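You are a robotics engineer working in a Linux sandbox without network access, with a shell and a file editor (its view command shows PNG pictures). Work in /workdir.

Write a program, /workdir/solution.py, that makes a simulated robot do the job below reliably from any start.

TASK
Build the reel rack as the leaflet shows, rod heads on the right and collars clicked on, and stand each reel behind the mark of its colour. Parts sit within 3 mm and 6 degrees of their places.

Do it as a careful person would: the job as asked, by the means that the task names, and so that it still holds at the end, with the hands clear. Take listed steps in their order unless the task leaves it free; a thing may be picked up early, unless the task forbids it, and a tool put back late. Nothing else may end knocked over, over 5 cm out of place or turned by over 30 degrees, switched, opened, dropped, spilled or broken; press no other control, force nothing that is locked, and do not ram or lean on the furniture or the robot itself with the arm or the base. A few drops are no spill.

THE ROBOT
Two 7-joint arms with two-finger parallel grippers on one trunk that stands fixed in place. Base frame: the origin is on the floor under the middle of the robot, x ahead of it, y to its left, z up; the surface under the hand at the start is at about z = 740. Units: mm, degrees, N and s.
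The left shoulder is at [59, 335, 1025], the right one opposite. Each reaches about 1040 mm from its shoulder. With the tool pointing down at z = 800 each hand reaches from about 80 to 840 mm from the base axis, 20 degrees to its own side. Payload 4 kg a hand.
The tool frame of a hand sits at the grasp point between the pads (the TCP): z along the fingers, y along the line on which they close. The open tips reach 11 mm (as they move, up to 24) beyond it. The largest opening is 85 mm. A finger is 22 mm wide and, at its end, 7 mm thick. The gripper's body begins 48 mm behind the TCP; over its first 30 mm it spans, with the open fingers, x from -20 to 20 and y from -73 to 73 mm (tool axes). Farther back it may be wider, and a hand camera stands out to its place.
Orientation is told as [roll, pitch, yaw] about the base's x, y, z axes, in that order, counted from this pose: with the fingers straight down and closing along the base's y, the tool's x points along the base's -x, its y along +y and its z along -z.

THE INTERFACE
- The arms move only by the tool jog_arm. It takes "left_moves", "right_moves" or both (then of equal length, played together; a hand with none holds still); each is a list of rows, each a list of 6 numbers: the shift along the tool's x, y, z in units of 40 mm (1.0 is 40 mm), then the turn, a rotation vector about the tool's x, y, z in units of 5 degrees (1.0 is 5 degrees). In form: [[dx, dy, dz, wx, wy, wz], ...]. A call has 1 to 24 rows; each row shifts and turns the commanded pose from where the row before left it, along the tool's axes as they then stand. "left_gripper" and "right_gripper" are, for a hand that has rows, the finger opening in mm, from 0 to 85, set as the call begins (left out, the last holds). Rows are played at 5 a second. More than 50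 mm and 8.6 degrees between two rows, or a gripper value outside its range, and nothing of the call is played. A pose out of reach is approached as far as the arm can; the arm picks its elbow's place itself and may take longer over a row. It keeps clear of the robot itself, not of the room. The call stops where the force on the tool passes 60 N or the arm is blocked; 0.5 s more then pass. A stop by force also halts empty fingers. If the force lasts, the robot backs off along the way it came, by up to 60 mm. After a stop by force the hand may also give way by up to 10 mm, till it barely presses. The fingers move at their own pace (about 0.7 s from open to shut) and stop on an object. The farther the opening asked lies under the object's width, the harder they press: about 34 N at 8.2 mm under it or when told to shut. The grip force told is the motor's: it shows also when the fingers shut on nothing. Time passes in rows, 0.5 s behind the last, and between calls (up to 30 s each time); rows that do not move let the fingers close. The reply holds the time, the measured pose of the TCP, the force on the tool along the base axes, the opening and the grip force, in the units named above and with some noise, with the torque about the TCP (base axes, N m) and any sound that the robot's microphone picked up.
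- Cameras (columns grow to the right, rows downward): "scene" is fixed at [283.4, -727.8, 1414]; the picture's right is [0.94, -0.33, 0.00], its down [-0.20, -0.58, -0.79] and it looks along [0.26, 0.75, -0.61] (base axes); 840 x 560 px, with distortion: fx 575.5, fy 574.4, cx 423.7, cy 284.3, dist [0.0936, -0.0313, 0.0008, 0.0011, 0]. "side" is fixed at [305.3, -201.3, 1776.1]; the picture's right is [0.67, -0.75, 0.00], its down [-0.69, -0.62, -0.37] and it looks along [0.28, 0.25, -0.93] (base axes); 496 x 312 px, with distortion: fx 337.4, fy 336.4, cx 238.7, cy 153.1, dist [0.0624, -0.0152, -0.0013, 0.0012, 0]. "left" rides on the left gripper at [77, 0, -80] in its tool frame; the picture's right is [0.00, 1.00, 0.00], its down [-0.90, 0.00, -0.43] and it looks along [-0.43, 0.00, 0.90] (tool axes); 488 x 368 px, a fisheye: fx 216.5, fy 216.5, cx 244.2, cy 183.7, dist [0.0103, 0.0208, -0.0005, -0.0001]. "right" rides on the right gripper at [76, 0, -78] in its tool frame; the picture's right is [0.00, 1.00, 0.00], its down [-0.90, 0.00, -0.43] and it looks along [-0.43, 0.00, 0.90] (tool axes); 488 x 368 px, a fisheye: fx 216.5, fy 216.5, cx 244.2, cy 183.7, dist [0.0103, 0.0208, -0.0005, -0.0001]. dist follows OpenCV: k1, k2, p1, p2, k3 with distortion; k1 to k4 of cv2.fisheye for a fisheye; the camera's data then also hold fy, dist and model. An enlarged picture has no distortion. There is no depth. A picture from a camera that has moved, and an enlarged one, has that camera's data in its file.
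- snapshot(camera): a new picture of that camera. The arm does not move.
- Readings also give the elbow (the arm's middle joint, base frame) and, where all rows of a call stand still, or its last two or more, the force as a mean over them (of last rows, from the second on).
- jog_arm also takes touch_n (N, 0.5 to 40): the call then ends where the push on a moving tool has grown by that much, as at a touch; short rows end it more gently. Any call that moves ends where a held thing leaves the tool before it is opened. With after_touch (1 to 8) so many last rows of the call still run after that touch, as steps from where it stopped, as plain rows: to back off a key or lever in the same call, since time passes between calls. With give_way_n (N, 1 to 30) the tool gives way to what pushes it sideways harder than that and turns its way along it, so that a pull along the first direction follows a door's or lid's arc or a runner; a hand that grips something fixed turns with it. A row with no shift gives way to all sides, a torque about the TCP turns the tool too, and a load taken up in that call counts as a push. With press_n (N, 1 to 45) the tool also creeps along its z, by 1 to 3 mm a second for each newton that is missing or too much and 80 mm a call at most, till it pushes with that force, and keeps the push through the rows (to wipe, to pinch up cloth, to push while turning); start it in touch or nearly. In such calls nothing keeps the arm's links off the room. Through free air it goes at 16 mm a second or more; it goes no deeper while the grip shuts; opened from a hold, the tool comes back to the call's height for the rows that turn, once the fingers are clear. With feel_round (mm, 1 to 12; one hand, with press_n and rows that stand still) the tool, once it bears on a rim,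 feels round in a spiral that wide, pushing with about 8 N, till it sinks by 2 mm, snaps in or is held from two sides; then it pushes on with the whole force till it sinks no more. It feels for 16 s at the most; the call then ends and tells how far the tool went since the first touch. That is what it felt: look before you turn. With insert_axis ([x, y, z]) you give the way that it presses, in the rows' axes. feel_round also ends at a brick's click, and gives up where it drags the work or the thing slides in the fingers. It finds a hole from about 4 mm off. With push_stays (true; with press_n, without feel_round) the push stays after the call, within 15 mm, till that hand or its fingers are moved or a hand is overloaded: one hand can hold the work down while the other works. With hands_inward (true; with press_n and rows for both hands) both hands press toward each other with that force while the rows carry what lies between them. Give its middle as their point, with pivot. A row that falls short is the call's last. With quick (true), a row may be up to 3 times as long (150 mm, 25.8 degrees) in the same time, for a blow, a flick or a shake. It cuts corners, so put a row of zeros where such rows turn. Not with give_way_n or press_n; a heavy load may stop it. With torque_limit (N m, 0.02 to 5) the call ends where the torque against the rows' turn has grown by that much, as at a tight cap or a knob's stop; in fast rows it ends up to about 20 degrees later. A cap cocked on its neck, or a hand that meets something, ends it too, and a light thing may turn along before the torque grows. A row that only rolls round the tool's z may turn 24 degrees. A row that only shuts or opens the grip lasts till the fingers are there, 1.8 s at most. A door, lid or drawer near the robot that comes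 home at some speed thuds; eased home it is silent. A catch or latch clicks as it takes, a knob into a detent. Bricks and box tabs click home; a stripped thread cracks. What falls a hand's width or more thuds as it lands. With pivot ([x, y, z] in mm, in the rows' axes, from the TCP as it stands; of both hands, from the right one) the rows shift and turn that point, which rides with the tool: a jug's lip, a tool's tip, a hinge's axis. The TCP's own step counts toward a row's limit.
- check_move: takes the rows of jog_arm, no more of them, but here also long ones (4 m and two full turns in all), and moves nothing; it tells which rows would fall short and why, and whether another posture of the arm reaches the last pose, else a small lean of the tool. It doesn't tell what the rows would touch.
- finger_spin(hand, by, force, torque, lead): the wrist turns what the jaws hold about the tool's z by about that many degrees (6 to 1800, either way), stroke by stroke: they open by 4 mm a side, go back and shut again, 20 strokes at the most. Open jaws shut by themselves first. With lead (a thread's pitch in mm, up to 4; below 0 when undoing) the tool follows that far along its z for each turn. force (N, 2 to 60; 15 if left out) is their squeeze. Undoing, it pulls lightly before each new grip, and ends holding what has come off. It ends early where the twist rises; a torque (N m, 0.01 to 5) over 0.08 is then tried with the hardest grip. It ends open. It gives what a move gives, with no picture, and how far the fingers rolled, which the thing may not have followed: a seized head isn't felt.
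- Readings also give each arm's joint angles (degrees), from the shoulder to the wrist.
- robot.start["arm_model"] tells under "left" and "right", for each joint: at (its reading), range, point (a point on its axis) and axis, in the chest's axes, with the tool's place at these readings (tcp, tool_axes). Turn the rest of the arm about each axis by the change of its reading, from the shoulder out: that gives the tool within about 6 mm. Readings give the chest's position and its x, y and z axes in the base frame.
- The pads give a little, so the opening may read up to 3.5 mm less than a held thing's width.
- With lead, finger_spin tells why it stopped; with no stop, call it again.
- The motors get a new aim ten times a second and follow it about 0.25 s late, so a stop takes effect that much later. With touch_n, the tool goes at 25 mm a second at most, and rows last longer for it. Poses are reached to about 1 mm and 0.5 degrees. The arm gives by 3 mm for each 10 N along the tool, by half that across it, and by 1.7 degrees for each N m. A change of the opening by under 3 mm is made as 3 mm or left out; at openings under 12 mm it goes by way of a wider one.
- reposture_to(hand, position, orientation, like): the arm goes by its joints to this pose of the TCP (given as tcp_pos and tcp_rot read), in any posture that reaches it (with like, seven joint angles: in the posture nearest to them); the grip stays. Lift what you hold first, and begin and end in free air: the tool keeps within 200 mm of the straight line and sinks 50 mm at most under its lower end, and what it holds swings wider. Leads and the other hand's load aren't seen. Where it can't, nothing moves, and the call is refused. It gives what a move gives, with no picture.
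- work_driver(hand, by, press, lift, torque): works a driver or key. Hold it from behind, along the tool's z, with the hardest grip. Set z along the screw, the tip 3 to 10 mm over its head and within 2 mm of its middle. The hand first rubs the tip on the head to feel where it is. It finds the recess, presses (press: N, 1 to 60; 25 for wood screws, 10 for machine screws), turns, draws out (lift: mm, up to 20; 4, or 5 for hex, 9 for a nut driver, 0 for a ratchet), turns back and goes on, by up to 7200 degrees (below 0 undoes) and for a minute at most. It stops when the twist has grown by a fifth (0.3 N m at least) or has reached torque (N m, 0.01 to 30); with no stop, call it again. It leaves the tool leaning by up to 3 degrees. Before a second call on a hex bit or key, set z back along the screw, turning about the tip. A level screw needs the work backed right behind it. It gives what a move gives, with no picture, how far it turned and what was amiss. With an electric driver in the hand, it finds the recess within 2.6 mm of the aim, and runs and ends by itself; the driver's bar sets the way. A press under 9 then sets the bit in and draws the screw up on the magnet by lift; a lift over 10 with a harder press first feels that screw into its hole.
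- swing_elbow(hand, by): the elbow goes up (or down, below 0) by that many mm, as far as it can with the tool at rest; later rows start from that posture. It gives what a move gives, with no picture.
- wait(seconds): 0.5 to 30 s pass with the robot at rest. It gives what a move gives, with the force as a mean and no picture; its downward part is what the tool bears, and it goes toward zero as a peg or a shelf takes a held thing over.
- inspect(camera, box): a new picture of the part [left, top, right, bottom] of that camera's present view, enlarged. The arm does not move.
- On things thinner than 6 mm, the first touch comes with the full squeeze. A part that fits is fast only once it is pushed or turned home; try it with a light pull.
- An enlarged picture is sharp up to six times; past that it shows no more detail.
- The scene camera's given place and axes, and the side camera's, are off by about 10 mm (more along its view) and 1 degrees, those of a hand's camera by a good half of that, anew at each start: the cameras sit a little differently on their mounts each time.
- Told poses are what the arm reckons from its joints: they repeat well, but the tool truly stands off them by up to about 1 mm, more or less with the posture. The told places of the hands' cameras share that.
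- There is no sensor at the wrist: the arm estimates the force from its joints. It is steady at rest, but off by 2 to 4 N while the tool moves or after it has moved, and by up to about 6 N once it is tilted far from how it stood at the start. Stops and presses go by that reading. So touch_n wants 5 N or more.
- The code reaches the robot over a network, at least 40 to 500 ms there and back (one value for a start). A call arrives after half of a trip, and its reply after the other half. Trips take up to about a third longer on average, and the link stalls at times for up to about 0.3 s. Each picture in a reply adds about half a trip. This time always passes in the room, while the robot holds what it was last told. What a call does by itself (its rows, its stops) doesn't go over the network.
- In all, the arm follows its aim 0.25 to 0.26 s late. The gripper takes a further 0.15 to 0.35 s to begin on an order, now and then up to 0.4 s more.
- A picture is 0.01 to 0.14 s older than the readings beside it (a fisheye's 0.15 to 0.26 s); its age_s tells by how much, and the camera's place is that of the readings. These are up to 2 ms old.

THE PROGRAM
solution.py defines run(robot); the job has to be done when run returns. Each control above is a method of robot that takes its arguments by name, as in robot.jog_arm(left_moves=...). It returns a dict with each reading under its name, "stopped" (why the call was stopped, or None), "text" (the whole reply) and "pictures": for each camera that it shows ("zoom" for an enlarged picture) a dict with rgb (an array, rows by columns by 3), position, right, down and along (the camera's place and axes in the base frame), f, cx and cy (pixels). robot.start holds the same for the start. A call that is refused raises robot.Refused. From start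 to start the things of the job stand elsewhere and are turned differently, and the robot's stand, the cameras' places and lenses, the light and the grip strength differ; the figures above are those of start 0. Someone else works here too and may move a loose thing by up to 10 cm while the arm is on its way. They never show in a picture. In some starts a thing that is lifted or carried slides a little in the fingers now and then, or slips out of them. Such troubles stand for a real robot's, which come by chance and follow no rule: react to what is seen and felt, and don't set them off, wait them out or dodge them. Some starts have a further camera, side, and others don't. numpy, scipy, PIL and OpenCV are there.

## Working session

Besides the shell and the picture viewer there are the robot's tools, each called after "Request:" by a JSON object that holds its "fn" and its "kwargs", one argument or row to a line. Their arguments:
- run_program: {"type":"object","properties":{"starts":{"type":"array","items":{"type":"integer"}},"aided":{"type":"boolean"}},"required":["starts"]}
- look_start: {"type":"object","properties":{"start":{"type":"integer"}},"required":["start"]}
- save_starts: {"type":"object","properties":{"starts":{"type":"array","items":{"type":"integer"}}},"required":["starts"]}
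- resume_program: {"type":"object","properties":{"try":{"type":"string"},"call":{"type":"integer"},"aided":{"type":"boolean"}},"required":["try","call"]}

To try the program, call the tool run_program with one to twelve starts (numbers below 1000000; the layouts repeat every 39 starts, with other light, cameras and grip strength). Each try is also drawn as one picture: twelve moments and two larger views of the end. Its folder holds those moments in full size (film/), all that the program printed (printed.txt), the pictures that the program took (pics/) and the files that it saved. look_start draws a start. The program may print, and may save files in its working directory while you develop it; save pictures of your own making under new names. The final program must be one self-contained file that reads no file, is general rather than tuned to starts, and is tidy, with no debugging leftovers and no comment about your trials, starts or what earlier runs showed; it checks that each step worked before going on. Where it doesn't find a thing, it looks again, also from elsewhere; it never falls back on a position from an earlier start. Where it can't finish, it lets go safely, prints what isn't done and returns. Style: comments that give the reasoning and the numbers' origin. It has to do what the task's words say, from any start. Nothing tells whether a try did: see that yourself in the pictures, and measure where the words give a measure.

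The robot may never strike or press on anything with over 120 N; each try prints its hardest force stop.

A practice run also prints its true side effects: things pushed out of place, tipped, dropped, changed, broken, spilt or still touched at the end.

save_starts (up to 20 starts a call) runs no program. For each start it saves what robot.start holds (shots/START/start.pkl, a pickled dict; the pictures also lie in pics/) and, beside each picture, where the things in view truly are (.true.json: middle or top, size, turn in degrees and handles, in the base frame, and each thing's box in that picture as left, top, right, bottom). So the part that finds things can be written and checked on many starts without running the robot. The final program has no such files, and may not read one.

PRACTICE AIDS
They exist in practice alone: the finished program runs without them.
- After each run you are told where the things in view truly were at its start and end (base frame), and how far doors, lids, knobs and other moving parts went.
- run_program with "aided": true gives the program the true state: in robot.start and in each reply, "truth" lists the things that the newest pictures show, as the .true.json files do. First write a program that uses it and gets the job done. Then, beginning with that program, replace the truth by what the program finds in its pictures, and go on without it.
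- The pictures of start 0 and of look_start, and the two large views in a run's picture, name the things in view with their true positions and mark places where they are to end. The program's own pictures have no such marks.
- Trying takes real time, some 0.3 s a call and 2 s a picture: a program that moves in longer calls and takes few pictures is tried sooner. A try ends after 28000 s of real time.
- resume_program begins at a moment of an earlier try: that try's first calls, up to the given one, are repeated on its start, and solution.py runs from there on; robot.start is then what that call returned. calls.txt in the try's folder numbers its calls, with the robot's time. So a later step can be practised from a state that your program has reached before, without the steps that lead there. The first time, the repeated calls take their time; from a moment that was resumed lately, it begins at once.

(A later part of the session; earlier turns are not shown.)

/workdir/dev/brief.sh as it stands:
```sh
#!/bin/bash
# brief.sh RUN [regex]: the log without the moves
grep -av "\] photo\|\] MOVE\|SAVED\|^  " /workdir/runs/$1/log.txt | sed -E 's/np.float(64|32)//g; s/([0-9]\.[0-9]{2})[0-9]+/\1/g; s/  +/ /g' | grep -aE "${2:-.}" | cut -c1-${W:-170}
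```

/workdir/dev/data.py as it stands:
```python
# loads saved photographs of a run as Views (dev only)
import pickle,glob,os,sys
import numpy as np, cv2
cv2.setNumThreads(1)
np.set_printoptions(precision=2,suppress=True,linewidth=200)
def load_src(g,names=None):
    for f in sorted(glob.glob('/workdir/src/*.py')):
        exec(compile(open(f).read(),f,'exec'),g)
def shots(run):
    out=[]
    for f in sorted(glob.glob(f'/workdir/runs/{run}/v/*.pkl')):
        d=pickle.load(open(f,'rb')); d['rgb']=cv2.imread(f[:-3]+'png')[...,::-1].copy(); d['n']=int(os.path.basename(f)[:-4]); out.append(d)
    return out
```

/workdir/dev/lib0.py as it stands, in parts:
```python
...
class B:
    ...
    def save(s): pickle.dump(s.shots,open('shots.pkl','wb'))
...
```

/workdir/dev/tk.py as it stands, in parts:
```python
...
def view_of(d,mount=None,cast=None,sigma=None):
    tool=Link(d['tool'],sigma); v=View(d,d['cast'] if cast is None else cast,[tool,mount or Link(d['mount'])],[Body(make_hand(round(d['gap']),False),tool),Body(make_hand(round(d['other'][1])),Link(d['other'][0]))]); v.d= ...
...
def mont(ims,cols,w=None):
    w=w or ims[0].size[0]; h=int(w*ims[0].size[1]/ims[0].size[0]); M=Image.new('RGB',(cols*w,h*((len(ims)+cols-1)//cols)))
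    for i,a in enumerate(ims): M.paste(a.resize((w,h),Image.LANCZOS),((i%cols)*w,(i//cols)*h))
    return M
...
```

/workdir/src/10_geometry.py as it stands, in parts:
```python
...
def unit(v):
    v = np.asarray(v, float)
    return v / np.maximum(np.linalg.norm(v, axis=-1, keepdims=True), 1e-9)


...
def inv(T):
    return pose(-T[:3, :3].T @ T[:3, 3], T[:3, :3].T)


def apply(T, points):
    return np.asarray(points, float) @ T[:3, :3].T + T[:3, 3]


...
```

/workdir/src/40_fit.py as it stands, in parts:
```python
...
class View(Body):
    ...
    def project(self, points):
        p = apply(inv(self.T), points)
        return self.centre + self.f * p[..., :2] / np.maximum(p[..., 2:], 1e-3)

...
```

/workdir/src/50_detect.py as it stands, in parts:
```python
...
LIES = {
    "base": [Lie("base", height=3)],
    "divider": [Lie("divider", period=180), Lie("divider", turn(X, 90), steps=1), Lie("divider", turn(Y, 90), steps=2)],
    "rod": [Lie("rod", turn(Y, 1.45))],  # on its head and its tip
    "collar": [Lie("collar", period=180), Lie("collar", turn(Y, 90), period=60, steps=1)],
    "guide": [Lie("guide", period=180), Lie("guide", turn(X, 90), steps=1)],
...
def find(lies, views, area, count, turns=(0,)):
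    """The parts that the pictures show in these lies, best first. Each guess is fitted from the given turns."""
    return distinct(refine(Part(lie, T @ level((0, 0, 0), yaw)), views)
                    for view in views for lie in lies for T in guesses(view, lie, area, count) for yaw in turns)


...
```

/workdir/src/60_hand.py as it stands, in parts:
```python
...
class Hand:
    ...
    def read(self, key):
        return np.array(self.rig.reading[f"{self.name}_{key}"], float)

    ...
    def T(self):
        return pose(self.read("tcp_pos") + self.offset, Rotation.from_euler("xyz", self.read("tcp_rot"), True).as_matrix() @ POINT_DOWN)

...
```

Request:
{"fn": "run_program", "kwargs": {
  "starts": [0,2,3,4,5,6],
  "aided": true
}}

```text
start 0: the program did not end by itself; ended at 731 s after 328 calls; force stops 0; side effects: none; picture: runs/014_start0/film.png
truly, at the start (base frame, mm): reel rack base middle [461.0, -59.0, 763.0], turned 34.0 degrees; black divider middle [560.0, 359.0, 771.0], turned -59.0 degrees; black divider middle [401.0, 211.0, 771.0], turned -76.0 degrees; black divider middle [396.0, 125.0, 771.0], turned -70.0 degrees; black divider middle [535.0, 210.0, 771.0], turned -117.0 degrees; black divider middle [546.0, 101.0, 771.0], turned -68.0 degrees; steel rod middle [538.0, -313.0, 758.0], turned 24.0 degrees; steel rod middle [583.0, -291.0, 758.0], turned 24.0 degrees; grey tape guide middle [640.0, -14.0, 750.0], turned -79.0 degrees; blue reel middle [695.0, 312.0, 793.0], turned 42.0 degrees; yellow reel middle [700.0, 261.0, 793.0], turned 42.0 degrees; red reel middle [705.0, 211.0, 793.0], turned 42.0 degrees; green reel middle [710.0, 160.0, 793.0], turned 42.0 degrees; orange collar middle [703.0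, 92.0, 749.0], turned 94.0 degrees; orange collar middle [723.0, 31.0, 749.0], turned 61.0 degrees; blue servo middle [507.0, 437.0, 757.0], turned -93.0 degrees
truly, at the end (base frame, mm): reel rack base middle [404.0, -101.0, 763.0], turned -90.0 degrees; black divider middle [420.0, -175.0, 781.0], turned -90.0 degrees; black divider middle [420.0, -101.0, 781.0], turned -90.0 degrees; black divider middle [421.0, -64.0, 781.0], turned -90.0 degrees; black divider middle [421.0, -138.0, 781.0], turned -90.0 degrees; black divider middle [421.0, -27.0, 781.0], turned -90.0 degrees; steel rod middle [538.0, -313.0, 758.0], turned 24.0 degrees; steel rod middle [455.0, -103.0, 773.0], turned 0.0 degrees; grey tape guide middle [640.0, -14.0, 750.0], turned -79.0 degrees; blue reel middle [695.0, 312.0, 793.0], turned 42.0 degrees; yellow reel middle [700.0, 261.0, 793.0], turned 42.0 degrees; red reel middle [705.0, 211.0, 793.0], turned 42.0 degrees; green reel middle [710.0, 160.0, 793.0], turned 42.0 degrees; orange collar middle [703.0, 92.0, 749.0], turned 94.0 degrees; orange collar middle [723.0, 31.0, 749.0], turned 61.0 degrees; rod rest middle [561.0, -302.0, 750.0], turned -64.0 degrees
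placing the base: stopped in row 13 (left hand): the held thing left the tool; the commanded pose is now the measured one
placing the base: the base has moved
divider 4: stopped in row 8 (left hand): the held thing left the tool; the commanded pose is now the measured one
divider 4: the divider 4 did not go in

start 2: the program ran to its end; ended at 1308 s after 496 calls; force stops 0; side effects: none; picture: runs/014_start2/film.png
truly, at the start (base frame, mm): reel rack base middle [461.0, -56.0, 763.0], turned 77.0 degrees; black divider middle [496.0, 322.0, 771.0], turned -82.0 degrees; black divider middle [514.0, 282.0, 771.0], turned -87.0 degrees; black divider middle [525.0, 243.0, 771.0], turned -91.0 degrees; black divider middle [534.0, 213.0, 771.0], turned -91.0 degrees; black divider middle [426.0, 120.0, 771.0], turned -80.0 degrees; steel rod middle [609.0, -295.0, 758.0], turned -26.0 degrees; steel rod middle [655.0, -315.0, 758.0], turned -26.0 degrees; grey tape guide middle [655.0, -64.0, 750.0], turned 66.0 degrees; blue reel middle [664.0, 279.0, 793.0], turned 48.0 degrees; yellow reel middle [674.0, 229.0, 793.0], turned 48.0 degrees; red reel middle [684.0, 180.0, 793.0], turned 48.0 degrees; green reel middle [694.0, 130.0, 793.0], turned 48.0 degrees; orange collar middle [672.0, 44.0, 749.0], turned 62.0 degrees; orange collar middle [633.0, 61.0, 749.0], turned 82.0 degrees; blue servo middle [507.0, 437.0, 757.0], turned -93.0 degrees
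truly, at the end (base frame, mm): reel rack base middle [404.0, -100.0, 763.0], turned -90.0 degrees; black divider middle [421.0, -174.0, 781.0], turned -90.0 degrees; black divider middle [421.0, -137.0, 781.0], turned -90.0 degrees; black divider middle [421.0, -101.0, 781.0], turned -90.0 degrees; black divider middle [421.0, -64.0, 781.0], turned -90.0 degrees; black divider middle [421.0, -27.0, 781.0], turned -90.0 degrees; steel rod middle [455.0, -103.0, 773.0], turned -180.0 degrees; steel rod middle [387.0, -103.0, 773.0], turned 0.0 degrees; grey tape guide middle [655.0, -64.0, 750.0], turned 66.0 degrees; blue reel middle [664.0, 279.0, 793.0], turned 48.0 degrees; yellow reel middle [674.0, 229.0, 793.0], turned 48.0 degrees; red reel middle [684.0, 180.0, 793.0], turned 48.0 degrees; green reel middle [694.0, 130.0, 793.0], turned 48.0 degrees; orange collar middle [672.0, 44.0, 749.0], turned 62.0 degrees; orange collar middle [455.0, 3.0, 773.0], turned 180.0 degrees; blue servo middle [507.0, 437.0, 757.0], turned -93.0 degrees
back collar: what looked like a collar has no seam
front collar: what looked like a collar has no seam
front collar: what looked like a collar has no seam
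front collar: what looked like a collar has no seam
front collar: what looked like a collar has no seam
front collar: what looked like a collar has no seam
front collar: what looked like a collar has no seam
front collar: what looked like a collar has no seam
undone ['front collar', 'tape guide', 'green reel', 'red reel', 'blue reel', 'yellow reel'] checked False
cpu 267

start 3: the program did not end by itself; ended at 1016 s after 444 calls; force stops 0; side effects: none; picture: runs/014_start3/film.png
truly, at the start (base frame, mm): reel rack base middle [461.0, -25.0, 763.0], turned 147.0 degrees; black divider middle [541.0, 364.0, 771.0], turned -96.0 degrees; black divider middle [467.0, 274.0, 771.0], turned -92.0 degrees; black divider middle [536.0, 234.0, 771.0], turned -89.0 degrees; black divider middle [407.0, 143.0, 771.0], turned -127.0 degrees; black divider middle [564.0, 121.0, 771.0], turned -81.0 degrees; steel rod middle [626.0, -294.0, 758.0], turned 0.0 degrees; steel rod middle [676.0, -292.0, 758.0], turned 0.0 degrees; grey tape guide middle [637.0, -28.0, 750.0], turned -93.0 degrees; blue reel middle [688.0, 337.0, 793.0], turned 41.0 degrees; yellow reel middle [693.0, 287.0, 793.0], turned 41.0 degrees; red reel middle [697.0, 236.0, 793.0], turned 41.0 degrees; green reel middle [701.0, 186.0, 793.0], turned 41.0 degrees; orange collar middle [701.0, 124.0, 749.0], turned 81.0 degrees; orange collar middle [678.0, -49.0, 749.0], turned 103.0 degrees; rod rest middle [651.0, -294.0, 750.0], turned -88.0 degrees
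truly, at the end (base frame, mm): reel rack base middle [402.0, -100.0, 763.0], turned -90.0 degrees; black divider middle [419.0, -174.0, 781.0], turned -90.0 degrees; black divider middle [418.0, -137.0, 781.0], turned -90.0 degrees; black divider middle [418.0, -101.0, 781.0], turned -90.0 degrees; black divider middle [418.0, -64.0, 781.0], turned -90.0 degrees; black divider middle [418.0, -27.0, 781.0], turned -90.0 degrees; steel rod middle [452.0, -103.0, 773.0], turned 0.0 degrees; steel rod middle [384.0, -103.0, 773.0], turned 0.0 degrees; grey tape guide middle [637.0, -28.0, 750.0], turned -93.0 degrees; blue reel middle [688.0, 337.0, 793.0], turned 41.0 degrees; yellow reel middle [693.0, 287.0, 793.0], turned 41.0 degrees; red reel middle [697.0, 236.0, 793.0], turned 41.0 degrees; green reel middle [701.0, 186.0, 793.0], turned 41.0 degrees; orange collar middle [645.0, 116.0, 749.0], turned 62.0 degrees; orange collar middle [452.0, 2.0, 773.0], turned 180.0 degrees; reel tote middle [695.0, 262.0, 754.0], turned 95.0 degrees
finding the parts: the base has moved
finding the parts: the pictures of the base don't agree
back collar: the collar is no longer where it was
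front collar: the collar has moved
front collar: what looked like a collar has no seam
front collar: what looked like a collar has no seam
front collar: what looked like a collar has no seam

start 4: the program ran to its end; ended at 1228 s after 569 calls; force stops 0; side effects: none; picture: runs/014_start4/film.png
truly, at the start (base frame, mm): reel rack base middle [512.0, 116.0, 763.0], turned -76.0 degrees; black divider middle [557.0, 432.0, 771.0], turned -90.0 degrees; black divider middle [490.0, 389.0, 771.0], turned -76.0 degrees; black divider middle [542.0, 334.0, 771.0], turned -86.0 degrees; black divider middle [451.0, 301.0, 771.0], turned -88.0 degrees; black divider middle [540.0, 270.0, 771.0], turned -88.0 degrees; steel rod middle [605.0, -137.0, 758.0], turned 33.0 degrees; steel rod middle [646.0, -108.0, 758.0], turned 33.0 degrees; grey tape guide middle [669.0, 102.0, 750.0], turned -101.0 degrees; blue reel middle [720.0, 426.0, 793.0], turned 30.0 degrees; yellow reel middle [714.0, 376.0, 793.0], turned 30.0 degrees; red reel middle [709.0, 325.0, 793.0], turned 30.0 degrees; green reel middle [703.0, 275.0, 793.0], turned 30.0 degrees; orange collar middle [730.0, 142.0, 749.0], turned 83.0 degrees; orange collar middle [752.0, -16.0, 749.0], turned 56.0 degrees; blue servo middle [507.0, 537.0, 757.0], turned -93.0 degrees
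truly, at the end (base frame, mm): reel rack base middle [404.0, -101.0, 763.0], turned -90.0 degrees; black divider middle [420.0, -175.0, 781.0], turned -90.0 degrees; black divider middle [420.0, -138.0, 781.0], turned -90.0 degrees; black divider middle [421.0, -102.0, 781.0], turned -90.0 degrees; black divider middle [421.0, -64.0, 781.0], turned -90.0 degrees; black divider middle [421.0, -28.0, 781.0], turned -90.0 degrees; steel rod middle [454.0, -104.0, 773.0], turned -180.0 degrees; steel rod middle [386.0, -104.0, 773.0], turned -180.0 degrees; grey tape guide middle [355.0, -101.0, 768.0], turned 90.0 degrees; blue reel middle [420.0, -119.0, 816.0], turned 1.0 degrees; yellow reel middle [420.0, -157.0, 816.0], turned -67.0 degrees; red reel middle [420.0, -84.0, 816.0], turned 0.0 degrees; green reel middle [420.0, -46.0, 816.0], turned 0.0 degrees; orange collar middle [386.0, 1.0, 773.0], turned 0.0 degrees; orange collar middle [454.0, 1.0, 773.0], turned 0.0 degrees; blue servo middle [507.0, 537.0, 757.0], turned -93.0 degrees
back collar: the collar has moved
front collar: what looked like a collar has no seam
front collar: what looked like a collar has no seam
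front collar: what looked like a collar has no seam
undone [] checked True
cpu 140

start 5: the program ran to its end; ended at 1018 s after 494 calls; force stops 0; side effects: none; picture: runs/014_start5/film.png
truly, at the start (base frame, mm): reel rack base middle [475.0, -104.0, 763.0], turned -108.0 degrees; black divider middle [517.0, 282.0, 771.0], turned -80.0 degrees; black divider middle [576.0, 237.0, 771.0], turned -86.0 degrees; black divider middle [453.0, 64.0, 771.0], turned -62.0 degrees; black divider middle [476.0, 163.0, 771.0], turned -115.0 degrees; black divider middle [594.0, 41.0, 771.0], turned -80.0 degrees; steel rod middle [697.0, -305.0, 758.0], turned -4.0 degrees; steel rod middle [747.0, -307.0, 758.0], turned -4.0 degrees; grey tape guide middle [626.0, -127.0, 750.0], turned 85.0 degrees; blue reel middle [744.0, 287.0, 793.0], turned 25.0 degrees; yellow reel middle [734.0, 237.0, 793.0], turned 25.0 degrees; red reel middle [724.0, 187.0, 793.0], turned 25.0 degrees; green reel middle [715.0, 137.0, 793.0], turned 25.0 degrees; orange collar middle [781.0, 18.0, 749.0], turned 79.0 degrees; orange collar middle [728.0, 50.0, 749.0], turned 41.0 degrees; blue servo middle [561.0, 555.0, 757.0], turned -86.0 degrees
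truly, at the end (base frame, mm): reel rack base middle [405.0, -99.0, 763.0], turned -90.0 degrees; black divider middle [422.0, -173.0, 781.0], turned -90.0 degrees; black divider middle [421.0, -136.0, 781.0], turned -90.0 degrees; black divider middle [423.0, -26.0, 781.0], turned -91.0 degrees; black divider middle [422.0, -99.0, 781.0], turned -90.0 degrees; black divider middle [422.0, -62.0, 781.0], turned -90.0 degrees; steel rod middle [456.0, -102.0, 773.0], turned 0.0 degrees; steel rod middle [388.0, -102.0, 773.0], turned 0.0 degrees; grey tape guide middle [356.0, -99.0, 768.0], turned -90.0 degrees; blue reel middle [422.0, -118.0, 816.0], turned -180.0 degrees; yellow reel middle [422.0, -154.0, 816.0], turned -4.0 degrees; red reel middle [422.0, -81.0, 816.0], turned -1.0 degrees; green reel middle [422.0, -44.0, 816.0], turned -1.0 degrees; orange collar middle [388.0, 4.0, 773.0], turned 0.0 degrees; orange collar middle [457.0, 3.0, 773.0], turned 0.0 degrees; blue servo middle [560.0, 443.0, 757.0], turned -81.0 degrees
back collar: what looked like a collar has no seam
back collar: what looked like a collar has no seam
undone [] checked True
cpu 95

start 6: the program ran to its end; ended at 1154 s after 545 calls; force stops 0; side effects: none; picture: runs/014_start6/film.png
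truly, at the start (base frame, mm): reel rack base middle [439.0, -51.0, 763.0], turned -25.0 degrees; black divider middle [499.0, 305.0, 771.0], turned -75.0 degrees; black divider middle [490.0, 242.0, 771.0], turned -95.0 degrees; black divider middle [472.0, 190.0, 771.0], turned -89.0 degrees; black divider middle [485.0, 155.0, 771.0], turned -87.0 degrees; black divider middle [493.0, 83.0, 771.0], turned -96.0 degrees; steel rod middle [538.0, -370.0, 758.0], turned -12.0 degrees; steel rod middle [588.0, -379.0, 758.0], turned -12.0 degrees; grey tape guide middle [605.0, -54.0, 750.0], turned -83.0 degrees; blue reel middle [662.0, 292.0, 793.0], turned 38.0 degrees; yellow reel middle [663.0, 241.0, 793.0], turned 38.0 degrees; red reel middle [665.0, 190.0, 793.0], turned 38.0 degrees; green reel middle [667.0, 139.0, 793.0], turned 38.0 degrees; orange collar middle [675.0, -116.0, 749.0], turned 107.0 degrees; orange collar middle [603.0, 63.0, 749.0], turned 48.0 degrees; blue servo middle [507.0, 387.0, 757.0], turned -93.0 degrees
truly, at the end (base frame, mm): reel rack base middle [404.0, -99.0, 763.0], turned -90.0 degrees; black divider middle [420.0, -173.0, 781.0], turned -90.0 degrees; black divider middle [420.0, -137.0, 781.0], turned -90.0 degrees; black divider middle [420.0, -100.0, 781.0], turned -90.0 degrees; black divider middle [420.0, -62.0, 781.0], turned -90.0 degrees; black divider middle [420.0, -26.0, 781.0], turned -90.0 degrees; steel rod middle [454.0, -102.0, 773.0], turned 0.0 degrees; steel rod middle [386.0, -102.0, 773.0], turned 0.0 degrees; grey tape guide middle [354.0, -100.0, 768.0], turned 90.0 degrees; blue reel middle [420.0, -119.0, 816.0], turned 0.0 degrees; yellow reel middle [420.0, -155.0, 816.0], turned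 137.0 degrees; red reel middle [420.0, -83.0, 816.0], turned 52.0 degrees; green reel middle [420.0, -44.0, 816.0], turned -179.0 degrees; orange collar middle [454.0, 3.0, 773.0], turned 180.0 degrees; orange collar middle [386.0, 3.0, 773.0], turned 1.0 degrees; blue servo middle [510.0, 443.0, 757.0], turned -81.0 degrees
divider 5: stopped in row 5 (left hand): the held thing left the tool; the commanded pose is now the measured one
front collar: what looked like a collar has no seam
front collar: what looked like a collar has no seam
yellow reel: stopped in row 21 (left hand): the held thing left the tool; the commanded pose is now the measured one
undone [] checked True
cpu 153
```

```bash
cd /workdir; for r in 014_start0 014_start3; do echo == $r; tail -n 3 runs/$r/log.txt | cut -c1-300; cat runs/$r/printed.txt | tail -n 5; tail -n 2 runs/$r/calls.txt | cut -c1-200; ls runs/$r; done; free -g; W=200 dev/brief.sh 014_start0 | head -90
```

```text
== 014_start0
[325 728s] MOVE push_home/release moves=3 r [453.4, -204.2, 895.6] [-0.1, 0.3, 90.2] F[-0.9, 0.6, -1.6] g26.4/0 q[46, 28, 40, 107, -22, 53, -86] 
[326 729s] MOVE fill/push_home moves=4 l [419.1, 19.6, 789.8] [-0.1, 0.3, -89.8] F[-1.0, -0.5, 0.9] g22.0/0 q[71, 50, 49, 101, -46, 53, -91] 
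[327 731s] MOVE fill/set_grip moves=1 gripper=85.0 r [453.4, -204.2, 895.3] [0.0, 0.3, 90.2] F[-0.8, 0.5, -1.4] g85.2/0 q[46, 28, 40, 107, -22, 53, -86] 
placing the base: stopped in row 13 (left hand): the held thing left the tool; the commanded pose is now the measured one
placing the base: the base has moved
divider 4: stopped in row 8 (left hand): the held thing left the tool; the commanded pose is now the measured one
divider 4: the divider 4 did not go in
327 730.8 s jog_arm
328 731.1 s inspect
calls.txt
film
film.png
log.txt
o
pics
printed.txt
solution.py
st
v
== 014_start3
[441 1006s] sits back collar [0.76] [ 0.89  0.3   0.26 -0.18 -0.32 -0.07] true ([452.0, 2.0, 773.0], 180.0, 90)
[442 1010s] MOVE watch/travel moves=10 gripper=85.0 l [655.3, 191.4, 944.9] [-0.1, -0.1, -60.0] F[-0.3, 0.3, 1.0] g85.2/0 q[14, 46, 2, 55, -2, 79, -132] 
[443 1010s] photo left watch/look/_photo2 f=684
back collar: the collar is no longer where it was
front collar: the collar has moved
front collar: what looked like a collar has no seam
front collar: what looked like a collar has no seam
front collar: what looked like a collar has no seam
443 1010.0 s inspect
444 1015.8 s jog_arm
calls.txt
film
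film.png
log.txt
o
pics
printed.txt
solution.py
st
v
               total        used        free      shared  buff/cache   available
Mem:               3           0           3           0           0           3
Swap:              0           0           0
[0 0s] ===== finding the parts cpu 0
[20 39s] offset left [ 0.27 -0.15 0.01] [1. 1. 1. 1. 1. 1.]
[20 39s] offset right [-0.24 0.21 0.01] [1. 1. 1. 1. 1. 1.]
[20 39s] survey [('green', 0, 709.0, 161.0, 794.0, 0.93), ('red', 0, 703.0, 212.0, 794.0, 0.97), ('blue', 0, 694.0, 314.0, 793.0, 0.67), ('yellow', 0, 699.0, 262.0, 793.0, 0.88), ('rod', 0, 584.0, -29
[20 39s] ===== placing the base cpu 25
[22 62s] find_again base merit 1.00 [460.51 -58.25 764.5 ] yaw 34.6 true ([461.0, -59.0, 763.0], 34.0, 0)
[22 62s] grasp left [ 0. 0. -0.] width 60.2
[25 66s] second look base 1.00
[27 71s] carry base via [432.71 -77.76] length 68 fall [18. 18. 18. 18. 18. 18.]
[28 74s] SETBACK placing the base stopped in row 13 (left hand): the held thing left the tool; the commanded pose is now the measured one
[37 90s] survey [('green', 0, 709.0, 161.0, 794.0, 0.89), ('red', 0, 704.0, 211.0, 794.0, 0.94), ('blue', 0, 694.0, 313.0, 793.0, 0.69), ('yellow', 0, 699.0, 261.0, 793.0, 0.85), ('rod', 0, 583.0, -28
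[37 90s] ===== placing the base cpu 47
[39 115s] find_again base merit 1.00 [430.06 -81.15 764.5 ] yaw -28.6 true ([430.0, -82.0, 763.0], -29.0, 0)
[39 115s] grasp right [0. 0. 0.] width 60.2
[42 118s] second look base 0.13
[42 118s] SETBACK placing the base the base has moved
[56 136s] survey [('green', 0, 709.0, 161.0, 794.0, 0.94), ('red', 0, 704.0, 212.0, 794.0, 0.94), ('blue', 0, 694.0, 314.0, 793.0, 0.75), ('yellow', 0, 699.0, 262.0, 794.0, 0.92), ('rod', 0, 584.0, -2
[56 136s] ===== placing the base cpu 94
[58 170s] find_again base merit 1.00 [389.48 -66.99 764.5 ] yaw -27.9 true ([390.0, -67.0, 763.0], -28.0, 0)
[58 170s] grasp right [ 0. 0. -0.] width 60.2
[61 174s] second look base 1.00
[63 179s] carry base via [398.91 -81.88] length 40 fall [18. 18. 18. 20.]
[70 190s] find_again base merit 1.00 [403.89 -99.82 764.5 ] yaw -89.9 true ([404.0, -101.0, 763.0], -90.0, 0)
[70 190s] ===== divider 1 cpu 95
[72 195s] find_again divider merit 1.00 [546.03 101.08 771. ] yaw 111.6 true ([546.0, 101.0, 771.0], -68.0, 0)
[72 195s] grasp left [ 0. 0. -0.] width 12
[75 198s] second look divider 0.99
[78 205s] carry divider via [545.58 37.53] length 127 fall [32. 32. 32.]
[80 209s] align [0.98] [ 0.49 -0.3 0.02 -0.01 0.01 0.02]
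[84 215s] measure divider 1 [0.96 0.92] [0.92 0.92] slide [-0.37 -0.52 -0.47 -0.36 0.11 0.18] rack [-0.22 0.09 0.14 -0.07 0.03 -0.01]
[89 223s] short 0.1 side [ 0.33 0.13 -0.11 -0.09 0.29 0.08]
[90 226s] pushed 0.1
[96 232s] align [1. 1.] [ 0.25 0.23 0.22 -0.02 -0.02 0.04]
[96 232s] sits divider 1 [0.66 0.88] [-0.45 0.47 0.51 0.04 0.46 0.07] true ([421.0, -27.0, 781.0], -90.0, 0)
[96 232s] ===== divider 2 cpu 96
[98 235s] find_again divider merit 1.00 [395.8 125.4 771. ] yaw 110.3 true ([396.0, 125.0, 771.0], -70.0, 0)
[98 235s] grasp left [ 0. 0. -0.] width 12
[101 239s] second look divider 1.00
[104 246s] carry divider via [575.58 -18.26] length 285 fall [32. 32. 32. 32. 32. 52. 48.]
[106 251s] align [0.96] [ 0.04 -0.22 -0.03 -0.01 0.01 -0.08]
[110 257s] measure divider 2 [1. 1.] [0.94 0.93] slide [-0.38 -0.07 -1.34 -0.12 0.38 0.24] rack [-0.05 0.19 -0.13 -0.05 0.04 0.03]
[115 265s] short 0.6 side [-0.09 0.18 -0.65 0.03 0.33 0.24]
[116 268s] pushed 0.6
[122 275s] align [1. 1.] [ 0.04 0.21 0.12 -0.03 0.01 0.01]
[122 275s] sits divider 2 [0.9 0.84] [-0.49 0.71 -0.8 0.31 0.47 0.41] true ([421.0, -64.0, 781.0], -90.0, 0)
[122 275s] ===== divider 3 cpu 97
[124 279s] find_again divider merit 1.00 [401.31 211.4 771. ] yaw 104.2 true ([401.0, 211.0, 771.0], -76.0, 0)
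[124 279s] grasp left [ 0. 0. -0.] width 12
[127 282s] second look divider 1.00
[130 289s] carry divider via [536.06 79.87] length 369 fall [32. 32. 32. 32. 32. 32. 32. 32. 48.]
[133 297s] align [1.] [-0.12 -0.2 -0.09 -0. -0.01 -0.01]
[137 302s] measure divider 3 [1. 1.] [0.97 0.94] slide [-0.52 -0.05 5.32 -0.01 1.15 0.1 ] rack [-0.07 -0.13 0.11 -0.05 -0. -0.01]
[144 310s] measure divider 3 [1. 1.] [0.96 0.9 ] slide [-0.29 -0.2 5.78 0.06 1.18 0.09] rack [-0.25 0.15 0.04 -0.04 0.01 0.02]
[149 318s] short 0.4 side [-0.15 0.45 -0.39 0.15 0.02 0.2 ]
[150 322s] pushed 0.4
[156 328s] align [1. 1.] [ 0.19 -0.18 0.3 -0.05 0. -0.01]
[156 328s] sits divider 3 [0.82 0.88] [-0.3 0.35 -0.76 0.26 0.48 0.52] true ([420.0, -101.0, 781.0], -90.0, 0)
[156 328s] ===== divider 4 cpu 99
[158 331s] find_again divider merit 1.00 [534.06 209.98 771. ] yaw 63.6 true ([535.0, 210.0, 771.0], -117.0, 0)
[158 331s] grasp left [0. 0. 0.] width 12
[161 335s] second look divider 1.00
[164 342s] carry divider via [539.69 36.79] length 347 fall [32. 32. 32. 32. 32. 32. 32. 32.]
[167 349s] align [1.] [ 0.31 -0.05 0.03 0. 0. 0. ]
[168 352s] SETBACK divider 4 stopped in row 8 (left hand): the held thing left the tool; the commanded pose is now the measured one
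[177 368s] survey [('green', 0, 709.0, 161.0, 794.0, 0.9), ('red', 0, 704.0, 211.0, 794.0, 0.97), ('blue', 0, 694.0, 314.0, 793.0, 0.67), ('yellow', 0, 699.0, 262.0, 793.0, 0.88), ('rod', 0, 538.0, -3
[182 401s] align [0.91 0.92] [-0.47 0.4 0.41 -0.06 -0.07 0.1 ]
[182 401s] sits divider 1 [0.95 0.87] [-0.05 0.47 0.36 0.08 0.14 -0.02] true ([421.0, -27.0, 781.0], -90.0, 0)
[182 401s] sits divider 2 [0.97] [ 0.18 0.5 0.12 -0.33 0.26 -0.11] true ([421.0, -64.0, 781.0], -90.0, 0)
[182 401s] sits divider 3 [0.63 0.8 ] [ 0.18 -0.09 -0.64 -0.48 0.75 0.17] true ([420.0, -101.0, 781.0], -90.0, 0)
[188 414s] study divider [ 444.53 -136.93 819.51] [(0, array([ 490., -137., 787.]), 0.99)] true ([489.0, -138.0, 787.0], -90.0, 20)
[188 414s] ===== divider 4 cpu 130
[191 431s] find_again divider merit 0.95 [ 475.95 -137.02 787.34] yaw 90.2 true ([489.0, -138.0, 787.0], -90.0, 20)
[191 431s] grasp left [-0.01 -0. 0. ] width 12
[194 434s] second look divider 0.96
[196 439s] carry divider via [ 447.63 -136.81] length 44 fall [50. 58.]
[200 448s] measure divider 4 [0.99 0.88] [0.67 0.29] slide [ 5.64 -0.18 1.11 0.29 -2.53 0.07] rack [ 0.25 -0.1 0.18 -0.02 0.03 -0.14]
[207 454s] measure divider 4 [0.99 0.9 ] [0.65 0.29] slide [ 6.18 -0.37 -0.01 0.39 -3.96 0.1 ] rack [ 0. -0.06 0.03 -0.03 0. 0.02]
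[212 462s] short 26.5 side [ -7.53 0.73 -25.38 0.07 0.36 -0.29]
[212 462s] SETBACK divider 4 the divider 4 did not go in
[217 472s] carry divider via [553.55 -46.52] length 320 fall [ 88. 104. 104. 103. 55. 32. 32. 32.]
[238 506s] survey [('green', 0, 709.0, 162.0, 794.0, 0.84), ('red', 0, 704.0, 212.0, 794.0, 0.95), ('blue', 0, 694.0, 314.0, 793.0, 0.78), ('yellow', 0, 699.0, 262.0, 794.0, 0.92), ('rod', 0, 584.0, -
[243 548s] align [0.97 0.96] [-0.02 0.4 0.01 -0.08 -0.04 0.09]
[243 548s] sits divider 1 [0.98 0.92] [-0.14 0.47 0.39 0.05 0.22 -0.02] true ([421.0, -27.0, 781.0], -90.0, 0)
[243 548s] sits divider 2 [0.97] [ 0.21 0.57 0.16 -0.24 0.19 -0.12] true ([421.0, -64.0, 781.0], -90.0, 0)
[243 548s] sits divider 3 [1. 0.95] [ 0.42 0.17 0.45 0. -0.09 0. ] true ([420.0, -101.0, 781.0], -90.0, 0)
[249 566s] study divider [486.75 113.21 771.61] [(0, array([487., 114., 771.]), 1.0)] true ([487.0, 113.0, 771.0], -135.0, 0)
[249 566s] ===== divider 4 cpu 197
[251 580s] find_again divider merit 0.95 [486.37 113.72 771.49] yaw -134.9 true ([487.0, 113.0, 771.0], -135.0, 0)
[251 580s] grasp left [-0.06 0. -0. ] width 12
[254 584s] second look divider 1.00
```

```bash
cd /workdir; dmesg 2>/dev/null | tail -n 5; cat /sys/fs/cgroup/memory.events 2>/dev/null; cat /sys/fs/cgroup/memory.max 2>/dev/null; for r in 2 3 4 5 6; do echo == $r; W=150 dev/brief.sh 014_start$r "seam|find_again collar|study coll"; done
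```

```text
== 2
[231 514s] seam [0.03 0. ]
[231 514s] find_again collar merit 1.00 [672.36 45.53 748.66] yaw -101.1 true ([672.0, 44.0, 749.0], 62.0, 90)
[233 517s] seam [0.03 0. ]
[233 517s] SETBACK back collar what looked like a collar has no seam
[255 585s] study collar [671.97 45.14 748.61] [(0, array([632., 62., 749.]), 0.98), (0, array([672., 45., 749.]), 0.98)] true ([672.0, 44.0, 749.0], 6
[257 593s] seam [0.11 0. ]
[257 593s] find_again collar merit 0.97 [672.06 44.78 749.26] yaw -101.5 true ([672.0, 44.0, 749.0], 62.0, 90)
[261 604s] seam [0. 0.08]
[261 604s] find_again collar merit 1.00 [671.65 45.08 749.26] yaw -101.2 true ([672.0, 44.0, 749.0], 62.0, 90)
[264 614s] seam [0. 0.04]
[264 614s] find_again collar merit 1.00 [672.22 44.5 749.26] yaw -101.1 true ([672.0, 44.0, 749.0], 62.0, 90)
[266 618s] seam [0. 0.04]
[266 618s] find_again collar merit 1.00 [632.64 62.23 749.04] yaw -80.3 true ([633.0, 61.0, 749.0], 82.0, 90)
[269 627s] seam [0.09 0.01]
[269 627s] find_again collar merit 0.95 [632.67 61.61 749.04] yaw -81.0 true ([633.0, 61.0, 749.0], 82.0, 90)
[282 657s] seam [0.01 0.1 ]
[282 657s] find_again collar merit 1.00 [498.94 101.46 748.66] yaw -89.1 true ([500.0, 102.0, 749.0], 74.0, 90)
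[310 709s] seam [0.03 0. ]
[310 709s] SETBACK front collar what looked like a collar has no seam
[332 776s] study collar [671.99 45.02 748.63] [(0, array([672., 45., 749.]), 0.97), (1, array([670., 54., 769.]), 0.45)] true ([672.0, 44.0, 749.0], 6
[334 784s] seam [0.12 0. ]
[334 784s] find_again collar merit 0.83 [671.56 45.01 748.76] yaw -101.0 true ([672.0, 44.0, 749.0], 62.0, 90)
[336 789s] seam [0.02 0. ]
[336 789s] SETBACK front collar what looked like a collar has no seam
[363 879s] study collar [671.7 45.09 748.89] [(0, array([672., 45., 749.]), 0.98), (1, array([669., 54., 770.]), 0.41)] true ([672.0, 44.0, 749.0], 62
[365 888s] seam [0.11 0. ]
[365 888s] find_again collar merit 0.83 [671.92 44.86 748.97] yaw -101.0 true ([672.0, 44.0, 749.0], 62.0, 90)
[367 892s] seam [0.03 0. ]
[367 892s] SETBACK front collar what looked like a collar has no seam
[394 984s] study collar [671.77 45.23 748.8 ] [(0, array([672., 45., 749.]), 0.96), (1, array([670., 54., 769.]), 0.38)] true ([672.0, 44.0, 749.0], 6
[396 989s] seam [0. 0.05]
[396 989s] find_again collar merit 1.00 [671.94 44.58 749.38] yaw -100.4 true ([672.0, 44.0, 749.0], 62.0, 90)
[398 992s] seam [0.02 0.01]
[398 992s] SETBACK front collar what looked like a collar has no seam
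[425 1080s] study collar [671.92 45.04 749.02] [(0, array([672., 45., 749.]), 0.99), (1, array([670., 54., 770.]), 0.43)] true ([672.0, 44.0, 749.0], 
[427 1086s] seam [0. 0.05]
[427 1086s] find_again collar merit 1.00 [672.02 44.83 748.95] yaw -100.6 true ([672.0, 44.0, 749.0], 62.0, 90)
[429 1088s] seam [0.02 0. ]
[429 1088s] SETBACK front collar what looked like a collar has no seam
[456 1177s] study collar [672.01 45.03 748.75] [(0, array([672., 45., 749.]), 0.98), (1, array([670., 53., 768.]), 0.33)] true ([672.0, 44.0, 749.0], 
[458 1185s] seam [0.12 0. ]
[458 1185s] find_again collar merit 0.83 [672.17 44.81 749.41] yaw -101.2 true ([672.0, 44.0, 749.0], 62.0, 90)
[460 1189s] seam [0.02 0. ]
[460 1189s] SETBACK front collar what looked like a collar has no seam
[487 1278s] study collar [671.77 45.11 748.99] [(0, array([672., 45., 750.]), 0.98), (1, array([670., 53., 768.]), 0.37)] true ([672.0, 44.0, 749.0], 
[491 1292s] seam [0.13 0. ]
[491 1292s] find_again collar merit 0.97 [671.97 44.8 749.61] yaw -101.2 true ([672.0, 44.0, 749.0], 62.0, 90)
[494 1301s] seam [0.02 0. ]
[494 1301s] SETBACK front collar what looked like a collar has no seam
== 3
[298 629s] study collar [575.53 437.86 748.33] [(0, array([580., 492., 749.]), 0.67), (1, array([579., 438., 750.]), 0.64)] true ([701.0, 124.0, 749.0
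[300 636s] seam [0. 0.06]
[300 636s] find_again collar merit 1.00 [677.55 -48.78 748.66] yaw -59.8 true ([678.0, -49.0, 749.0], 103.0, 90)
[303 643s] seam [0. 0.09]
[303 643s] find_again collar merit 1.00 [678.96 -49.88 748.66] yaw -59.6 true ([678.0, -49.0, 749.0], 103.0, 90)
[330 689s] seam [0. 0.04]
[330 689s] find_again collar merit 1.00 [700.2 124.79 748.66] yaw -81.1 true ([701.0, 124.0, 749.0], 81.0, 90)
[355 755s] study collar [643.87 117.55 748.64] [(0, array([646., 117., 752.]), 0.64), (1, array([644., 128., 773.]), 0.44)] true ([645.0, 116.0, 749.0
[357 760s] seam [-0. 0.05]
[357 760s] find_again collar merit 1.00 [644.42 116.75 748.66] yaw -86.8 true ([645.0, 116.0, 749.0], 62.0, 90)
[359 762s] seam [0. 0.02]
[359 762s] SETBACK front collar what looked like a collar has no seam
[386 843s] study collar [645.8 117.27 749.07] [(0, array([646., 117., 751.]), 0.64), (1, array([644., 128., 773.]), 0.41)] true ([645.0, 116.0, 749.0]
[388 848s] seam [0. 0.03]
[388 848s] SETBACK front collar what looked like a collar has no seam
[415 929s] study collar [645.51 117.14 749.1 ] [(0, array([646., 117., 751.]), 0.66), (1, array([644., 128., 775.]), 0.44)] true ([645.0, 116.0, 749.0
[417 935s] seam [0. 0.03]
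[417 935s] find_again collar merit 1.00 [644.91 116.98 748.66] yaw -85.5 true ([645.0, 116.0, 749.0], 62.0, 90)
[419 937s] seam [0. 0.02]
[419 937s] SETBACK front collar what looked like a collar has no seam
== 4
[231 486s] seam [0. 0.11]
[231 486s] find_again collar merit 1.00 [751.83 -16.28 748.66] yaw -107.3 true ([752.0, -16.0, 749.0], 56.0, 90)
[245 515s] seam [0.08 0. ]
[245 515s] find_again collar merit 1.00 [498.15 100.34 748.66] yaw -136.1 true ([499.0, 100.0, 749.0], 28.0, 90)
[269 577s] study collar [595.88 104.57 748.78] [(0, array([595., 104., 749.]), 0.75), (1, array([585., 95., 774.]), 0.45)] true ([595.0, 104.0, 749.0]
[271 582s] seam [0.05 0. ]
[271 582s] find_again collar merit 1.00 [595.69 104.61 748.66] yaw -138.9 true ([595.0, 104.0, 749.0], 13.0, 90)
[274 589s] seam [0.1 0. ]
[274 589s] find_again collar merit 1.00 [594.54 105.01 748.66] yaw -139.6 true ([595.0, 104.0, 749.0], 13.0, 90)
[301 636s] seam [0. 0.07]
[301 636s] find_again collar merit 1.00 [731.16 142.87 748.66] yaw -80.8 true ([730.0, 142.0, 749.0], 83.0, 90)
[303 638s] seam [0. 0.07]
[303 638s] find_again collar merit 1.00 [731.54 142.82 748.66] yaw -80.7 true ([730.0, 142.0, 749.0], 83.0, 90)
[316 665s] seam [0. 0.03]
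[316 665s] SETBACK front collar what looked like a collar has no seam
[338 726s] study collar [499.8 100.3 748.78] [(0, array([499., 99., 749.]), 0.85)] true ([499.0, 100.0, 749.0], 163.0, 90)
[340 734s] seam [0.1 0. ]
[340 734s] find_again collar merit 1.00 [499.05 100.55 748.87] yaw -0.5 true ([499.0, 100.0, 749.0], 163.0, 90)
[343 741s] seam [0.02 0. ]
[343 741s] SETBACK front collar what looked like a collar has no seam
[370 821s] study collar [499.71 100.23 748.79] [(0, array([499., 99., 749.]), 0.88)] true ([499.0, 100.0, 749.0], 163.0, 90)
[372 828s] seam [0.09 0. ]
[372 828s] find_again collar merit 1.00 [498.88 100.81 748.67] yaw -0.6 true ([499.0, 100.0, 749.0], 163.0, 90)
[375 836s] seam [0. 0.01]
[375 836s] SETBACK front collar what looked like a collar has no seam
[402 918s] study collar [499.6 100.22 749.01] [(0, array([499., 100., 748.]), 0.8)] true ([499.0, 100.0, 749.0], 163.0, 90)
[404 924s] seam [0. 0.06]
[404 924s] find_again collar merit 0.97 [499.12 99.5 748.26] yaw 0.3 true ([499.0, 100.0, 749.0], 163.0, 90)
== 5
[226 461s] seam [0.02 0. ]
[226 461s] SETBACK back collar what looked like a collar has no seam
[248 519s] study collar [728.36 49.99 748.63] [(0, array([727., 49., 750.]), 1.0), (0, array([780., 17., 750.]), 0.95)] true ([728.0, 50.0, 749.0], 41
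[250 526s] seam [0.13 0. ]
[250 526s] find_again collar merit 1.00 [727.26 49.9 749.8 ] yaw -122.7 true ([728.0, 50.0, 749.0], 41.0, 90)
[252 530s] seam [0.03 0. ]
[252 530s] SETBACK back collar what looked like a collar has no seam
[279 612s] study collar [728.02 49.81 748.74] [(0, array([779., 17., 750.]), 0.81), (0, array([727., 50., 750.]), 0.77), (1, array([719., 43., 769.]),
[281 618s] seam [0.03 0. ]
[281 618s] find_again collar merit 1.00 [727.77 49.84 748.66] yaw -122.5 true ([728.0, 50.0, 749.0], 41.0, 90)
[294 645s] seam [0. 0.05]
[294 645s] find_again collar merit 1.00 [499.83 97.73 748.66] yaw -2.7 true ([500.0, 98.0, 749.0], 161.0, 90)
[325 702s] seam [0. 0.09]
[325 702s] find_again collar merit 1.00 [780.27 17.97 749.93] yaw -84.2 true ([781.0, 18.0, 749.0], 79.0, 90)
[328 712s] seam [ 0.13 -0. ]
[328 712s] find_again collar merit 0.95 [780.17 17.91 749.93] yaw -83.6 true ([781.0, 18.0, 749.0], 79.0, 90)
[341 738s] seam [0.1 0. ]
[341 738s] find_again collar merit 1.00 [497.72 98.8 748.66] yaw -136.6 true ([499.0, 99.0, 749.0], 27.0, 90)
== 6
[251 530s] seam [0. 0.06]
[251 530s] find_again collar merit 1.00 [ 673.85 -116.05 748.66] yaw -56.7 true ([675.0, -116.0, 749.0], 107.0, 90)
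[267 570s] seam [0. 0.05]
[267 570s] find_again collar merit 1.00 [500.33 100.06 748.66] yaw 44.9 true ([501.0, 101.0, 749.0], -152.0, 90)
[293 618s] seam [0.05 0. ]
[293 618s] find_again collar merit 1.00 [603.1 62.96 748.66] yaw -115.1 true ([603.0, 63.0, 749.0], 48.0, 90)
[295 620s] seam [0.03 0. ]
[295 620s] SETBACK front collar what looked like a collar has no seam
[317 682s] study collar [602.98 63.1 748.66] [(0, array([603., 63., 748.]), 1.0)] true ([603.0, 63.0, 749.0], 48.0, 90)
[319 687s] seam [0.01 0.04]
[319 687s] find_again collar merit 1.00 [603.36 62.72 748.43] yaw -116.5 true ([603.0, 63.0, 749.0], 48.0, 90)
[332 713s] seam [0. 0.03]
[332 713s] SETBACK front collar what looked like a collar has no seam
[359 796s] study collar [500.56 99.05 749. ] [(0, array([501., 99., 748.]), 0.98)] true ([501.0, 100.0, 749.0], 162.0, 90)
[361 802s] seam [0. 0.04]
[361 802s] find_again collar merit 1.00 [501.16 99.02 747.92] yaw -1.3 true ([501.0, 100.0, 749.0], 162.0, 90)
```

```bash
cd /workdir; cat dev/m.py; cat > dev/seams.py <<'E'
exec(open('/workdir/dev/tk.py').read())
import re
def cases(runs):
    for run in runs:
        log=open(f'/workdir/runs/{run}/log.txt').read()
        for m in re.finditer(r'\[(\d+) \d+s\] seam (.*)',log):
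            n=int(m[1]); d=pickle.load(open(f'/workdir/runs/{run}/v/{n:03d}.pkl','rb')); d['rgb']=cv2.imread(f'/workdir/runs/{run}/v/{n:03d}.png')[...,::-1].copy()
            v=view_of(d); mid=apply(v.T,[0,0,1]); ray=v.T[:3,2]; c=v.T[:3,3]+ray*(749-v.T[2,3])/ray[2]
            t=min([t for t in d['truth'] if 'collar' in t['name']],key=lambda t:np.linalg.norm(t['centre']-c))
            p=find([LIES['collar'][0]],[v],np.array(t['centre'][:2])+[[-15],[15]],2,(0,45,90,135))[0]
            yield run,n,m[2],v,p,d
if __name__=='__main__':
    ims=[]
    for run,n,s,v,p,d in cases(sys.argv[1:]):
        c=v.project(p.middle); r=17*v.f/np.linalg.norm(p.middle-v.T[:3,3])
        im=Image.fromarray(d['rgb']).crop((c[0]-r,c[1]-r,c[0]+r,c[1]+r)).resize((220,220),Image.BICUBIC)
        eye=unit(apply(inv(p.T),v.T[:3,3]))
        ImageDraw.Draw(im).text((2,2),f'{run[-1]}/{n} {s} f={v.f:.0f}\n{eye}',fill=(0,0,0)); ims.append(im)
    mont(ims[:32],8).save('/workdir/tmp/m.png')
E
python3 dev/seams.py 014_start4 014_start5 014_start6
```

```text
#!/usr/bin/env python3
# m.py RUN item... : montage of v/NNN.png (number) or o/NNN.jpg (oNNN) or film/ (fN) into tmp/m.png
import sys,glob
from PIL import Image
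run=sys.argv[1]; fs=[]
for a in sys.argv[2:]:
    r=run
    if ':' in a: r,a=a.split(':')
    b='/workdir/runs/'+r
    fs.append(glob.glob(b+'/o/%03d.jpg'%int(a[1:]))[0] if a[0]=='o' else glob.glob(b+'/film/%02d_*'%int(a[1:]))[0] if a[0]=='f' else b+'/v/%03d.png'%int(a))
cols=1 if len(fs)==1 else 2 if len(fs) in(2,4) else 3 if len(fs)<10 else 4; w=488 if cols<3 else 420 if cols==3 else 320
if len(fs)==1: w=800
M=Image.new('RGB',(w*cols,w*((len(fs)+cols-1)//cols)))
for i,f in enumerate(fs):
    im=Image.open(f).convert('RGB'); k=w/max(im.size); M.paste(im.resize((int(im.size[0]*k),int(im.size[1]*k)),Image.LANCZOS),((i%cols)*w,(i//cols)*w))
M.save('/workdir/tmp/m.png')
```

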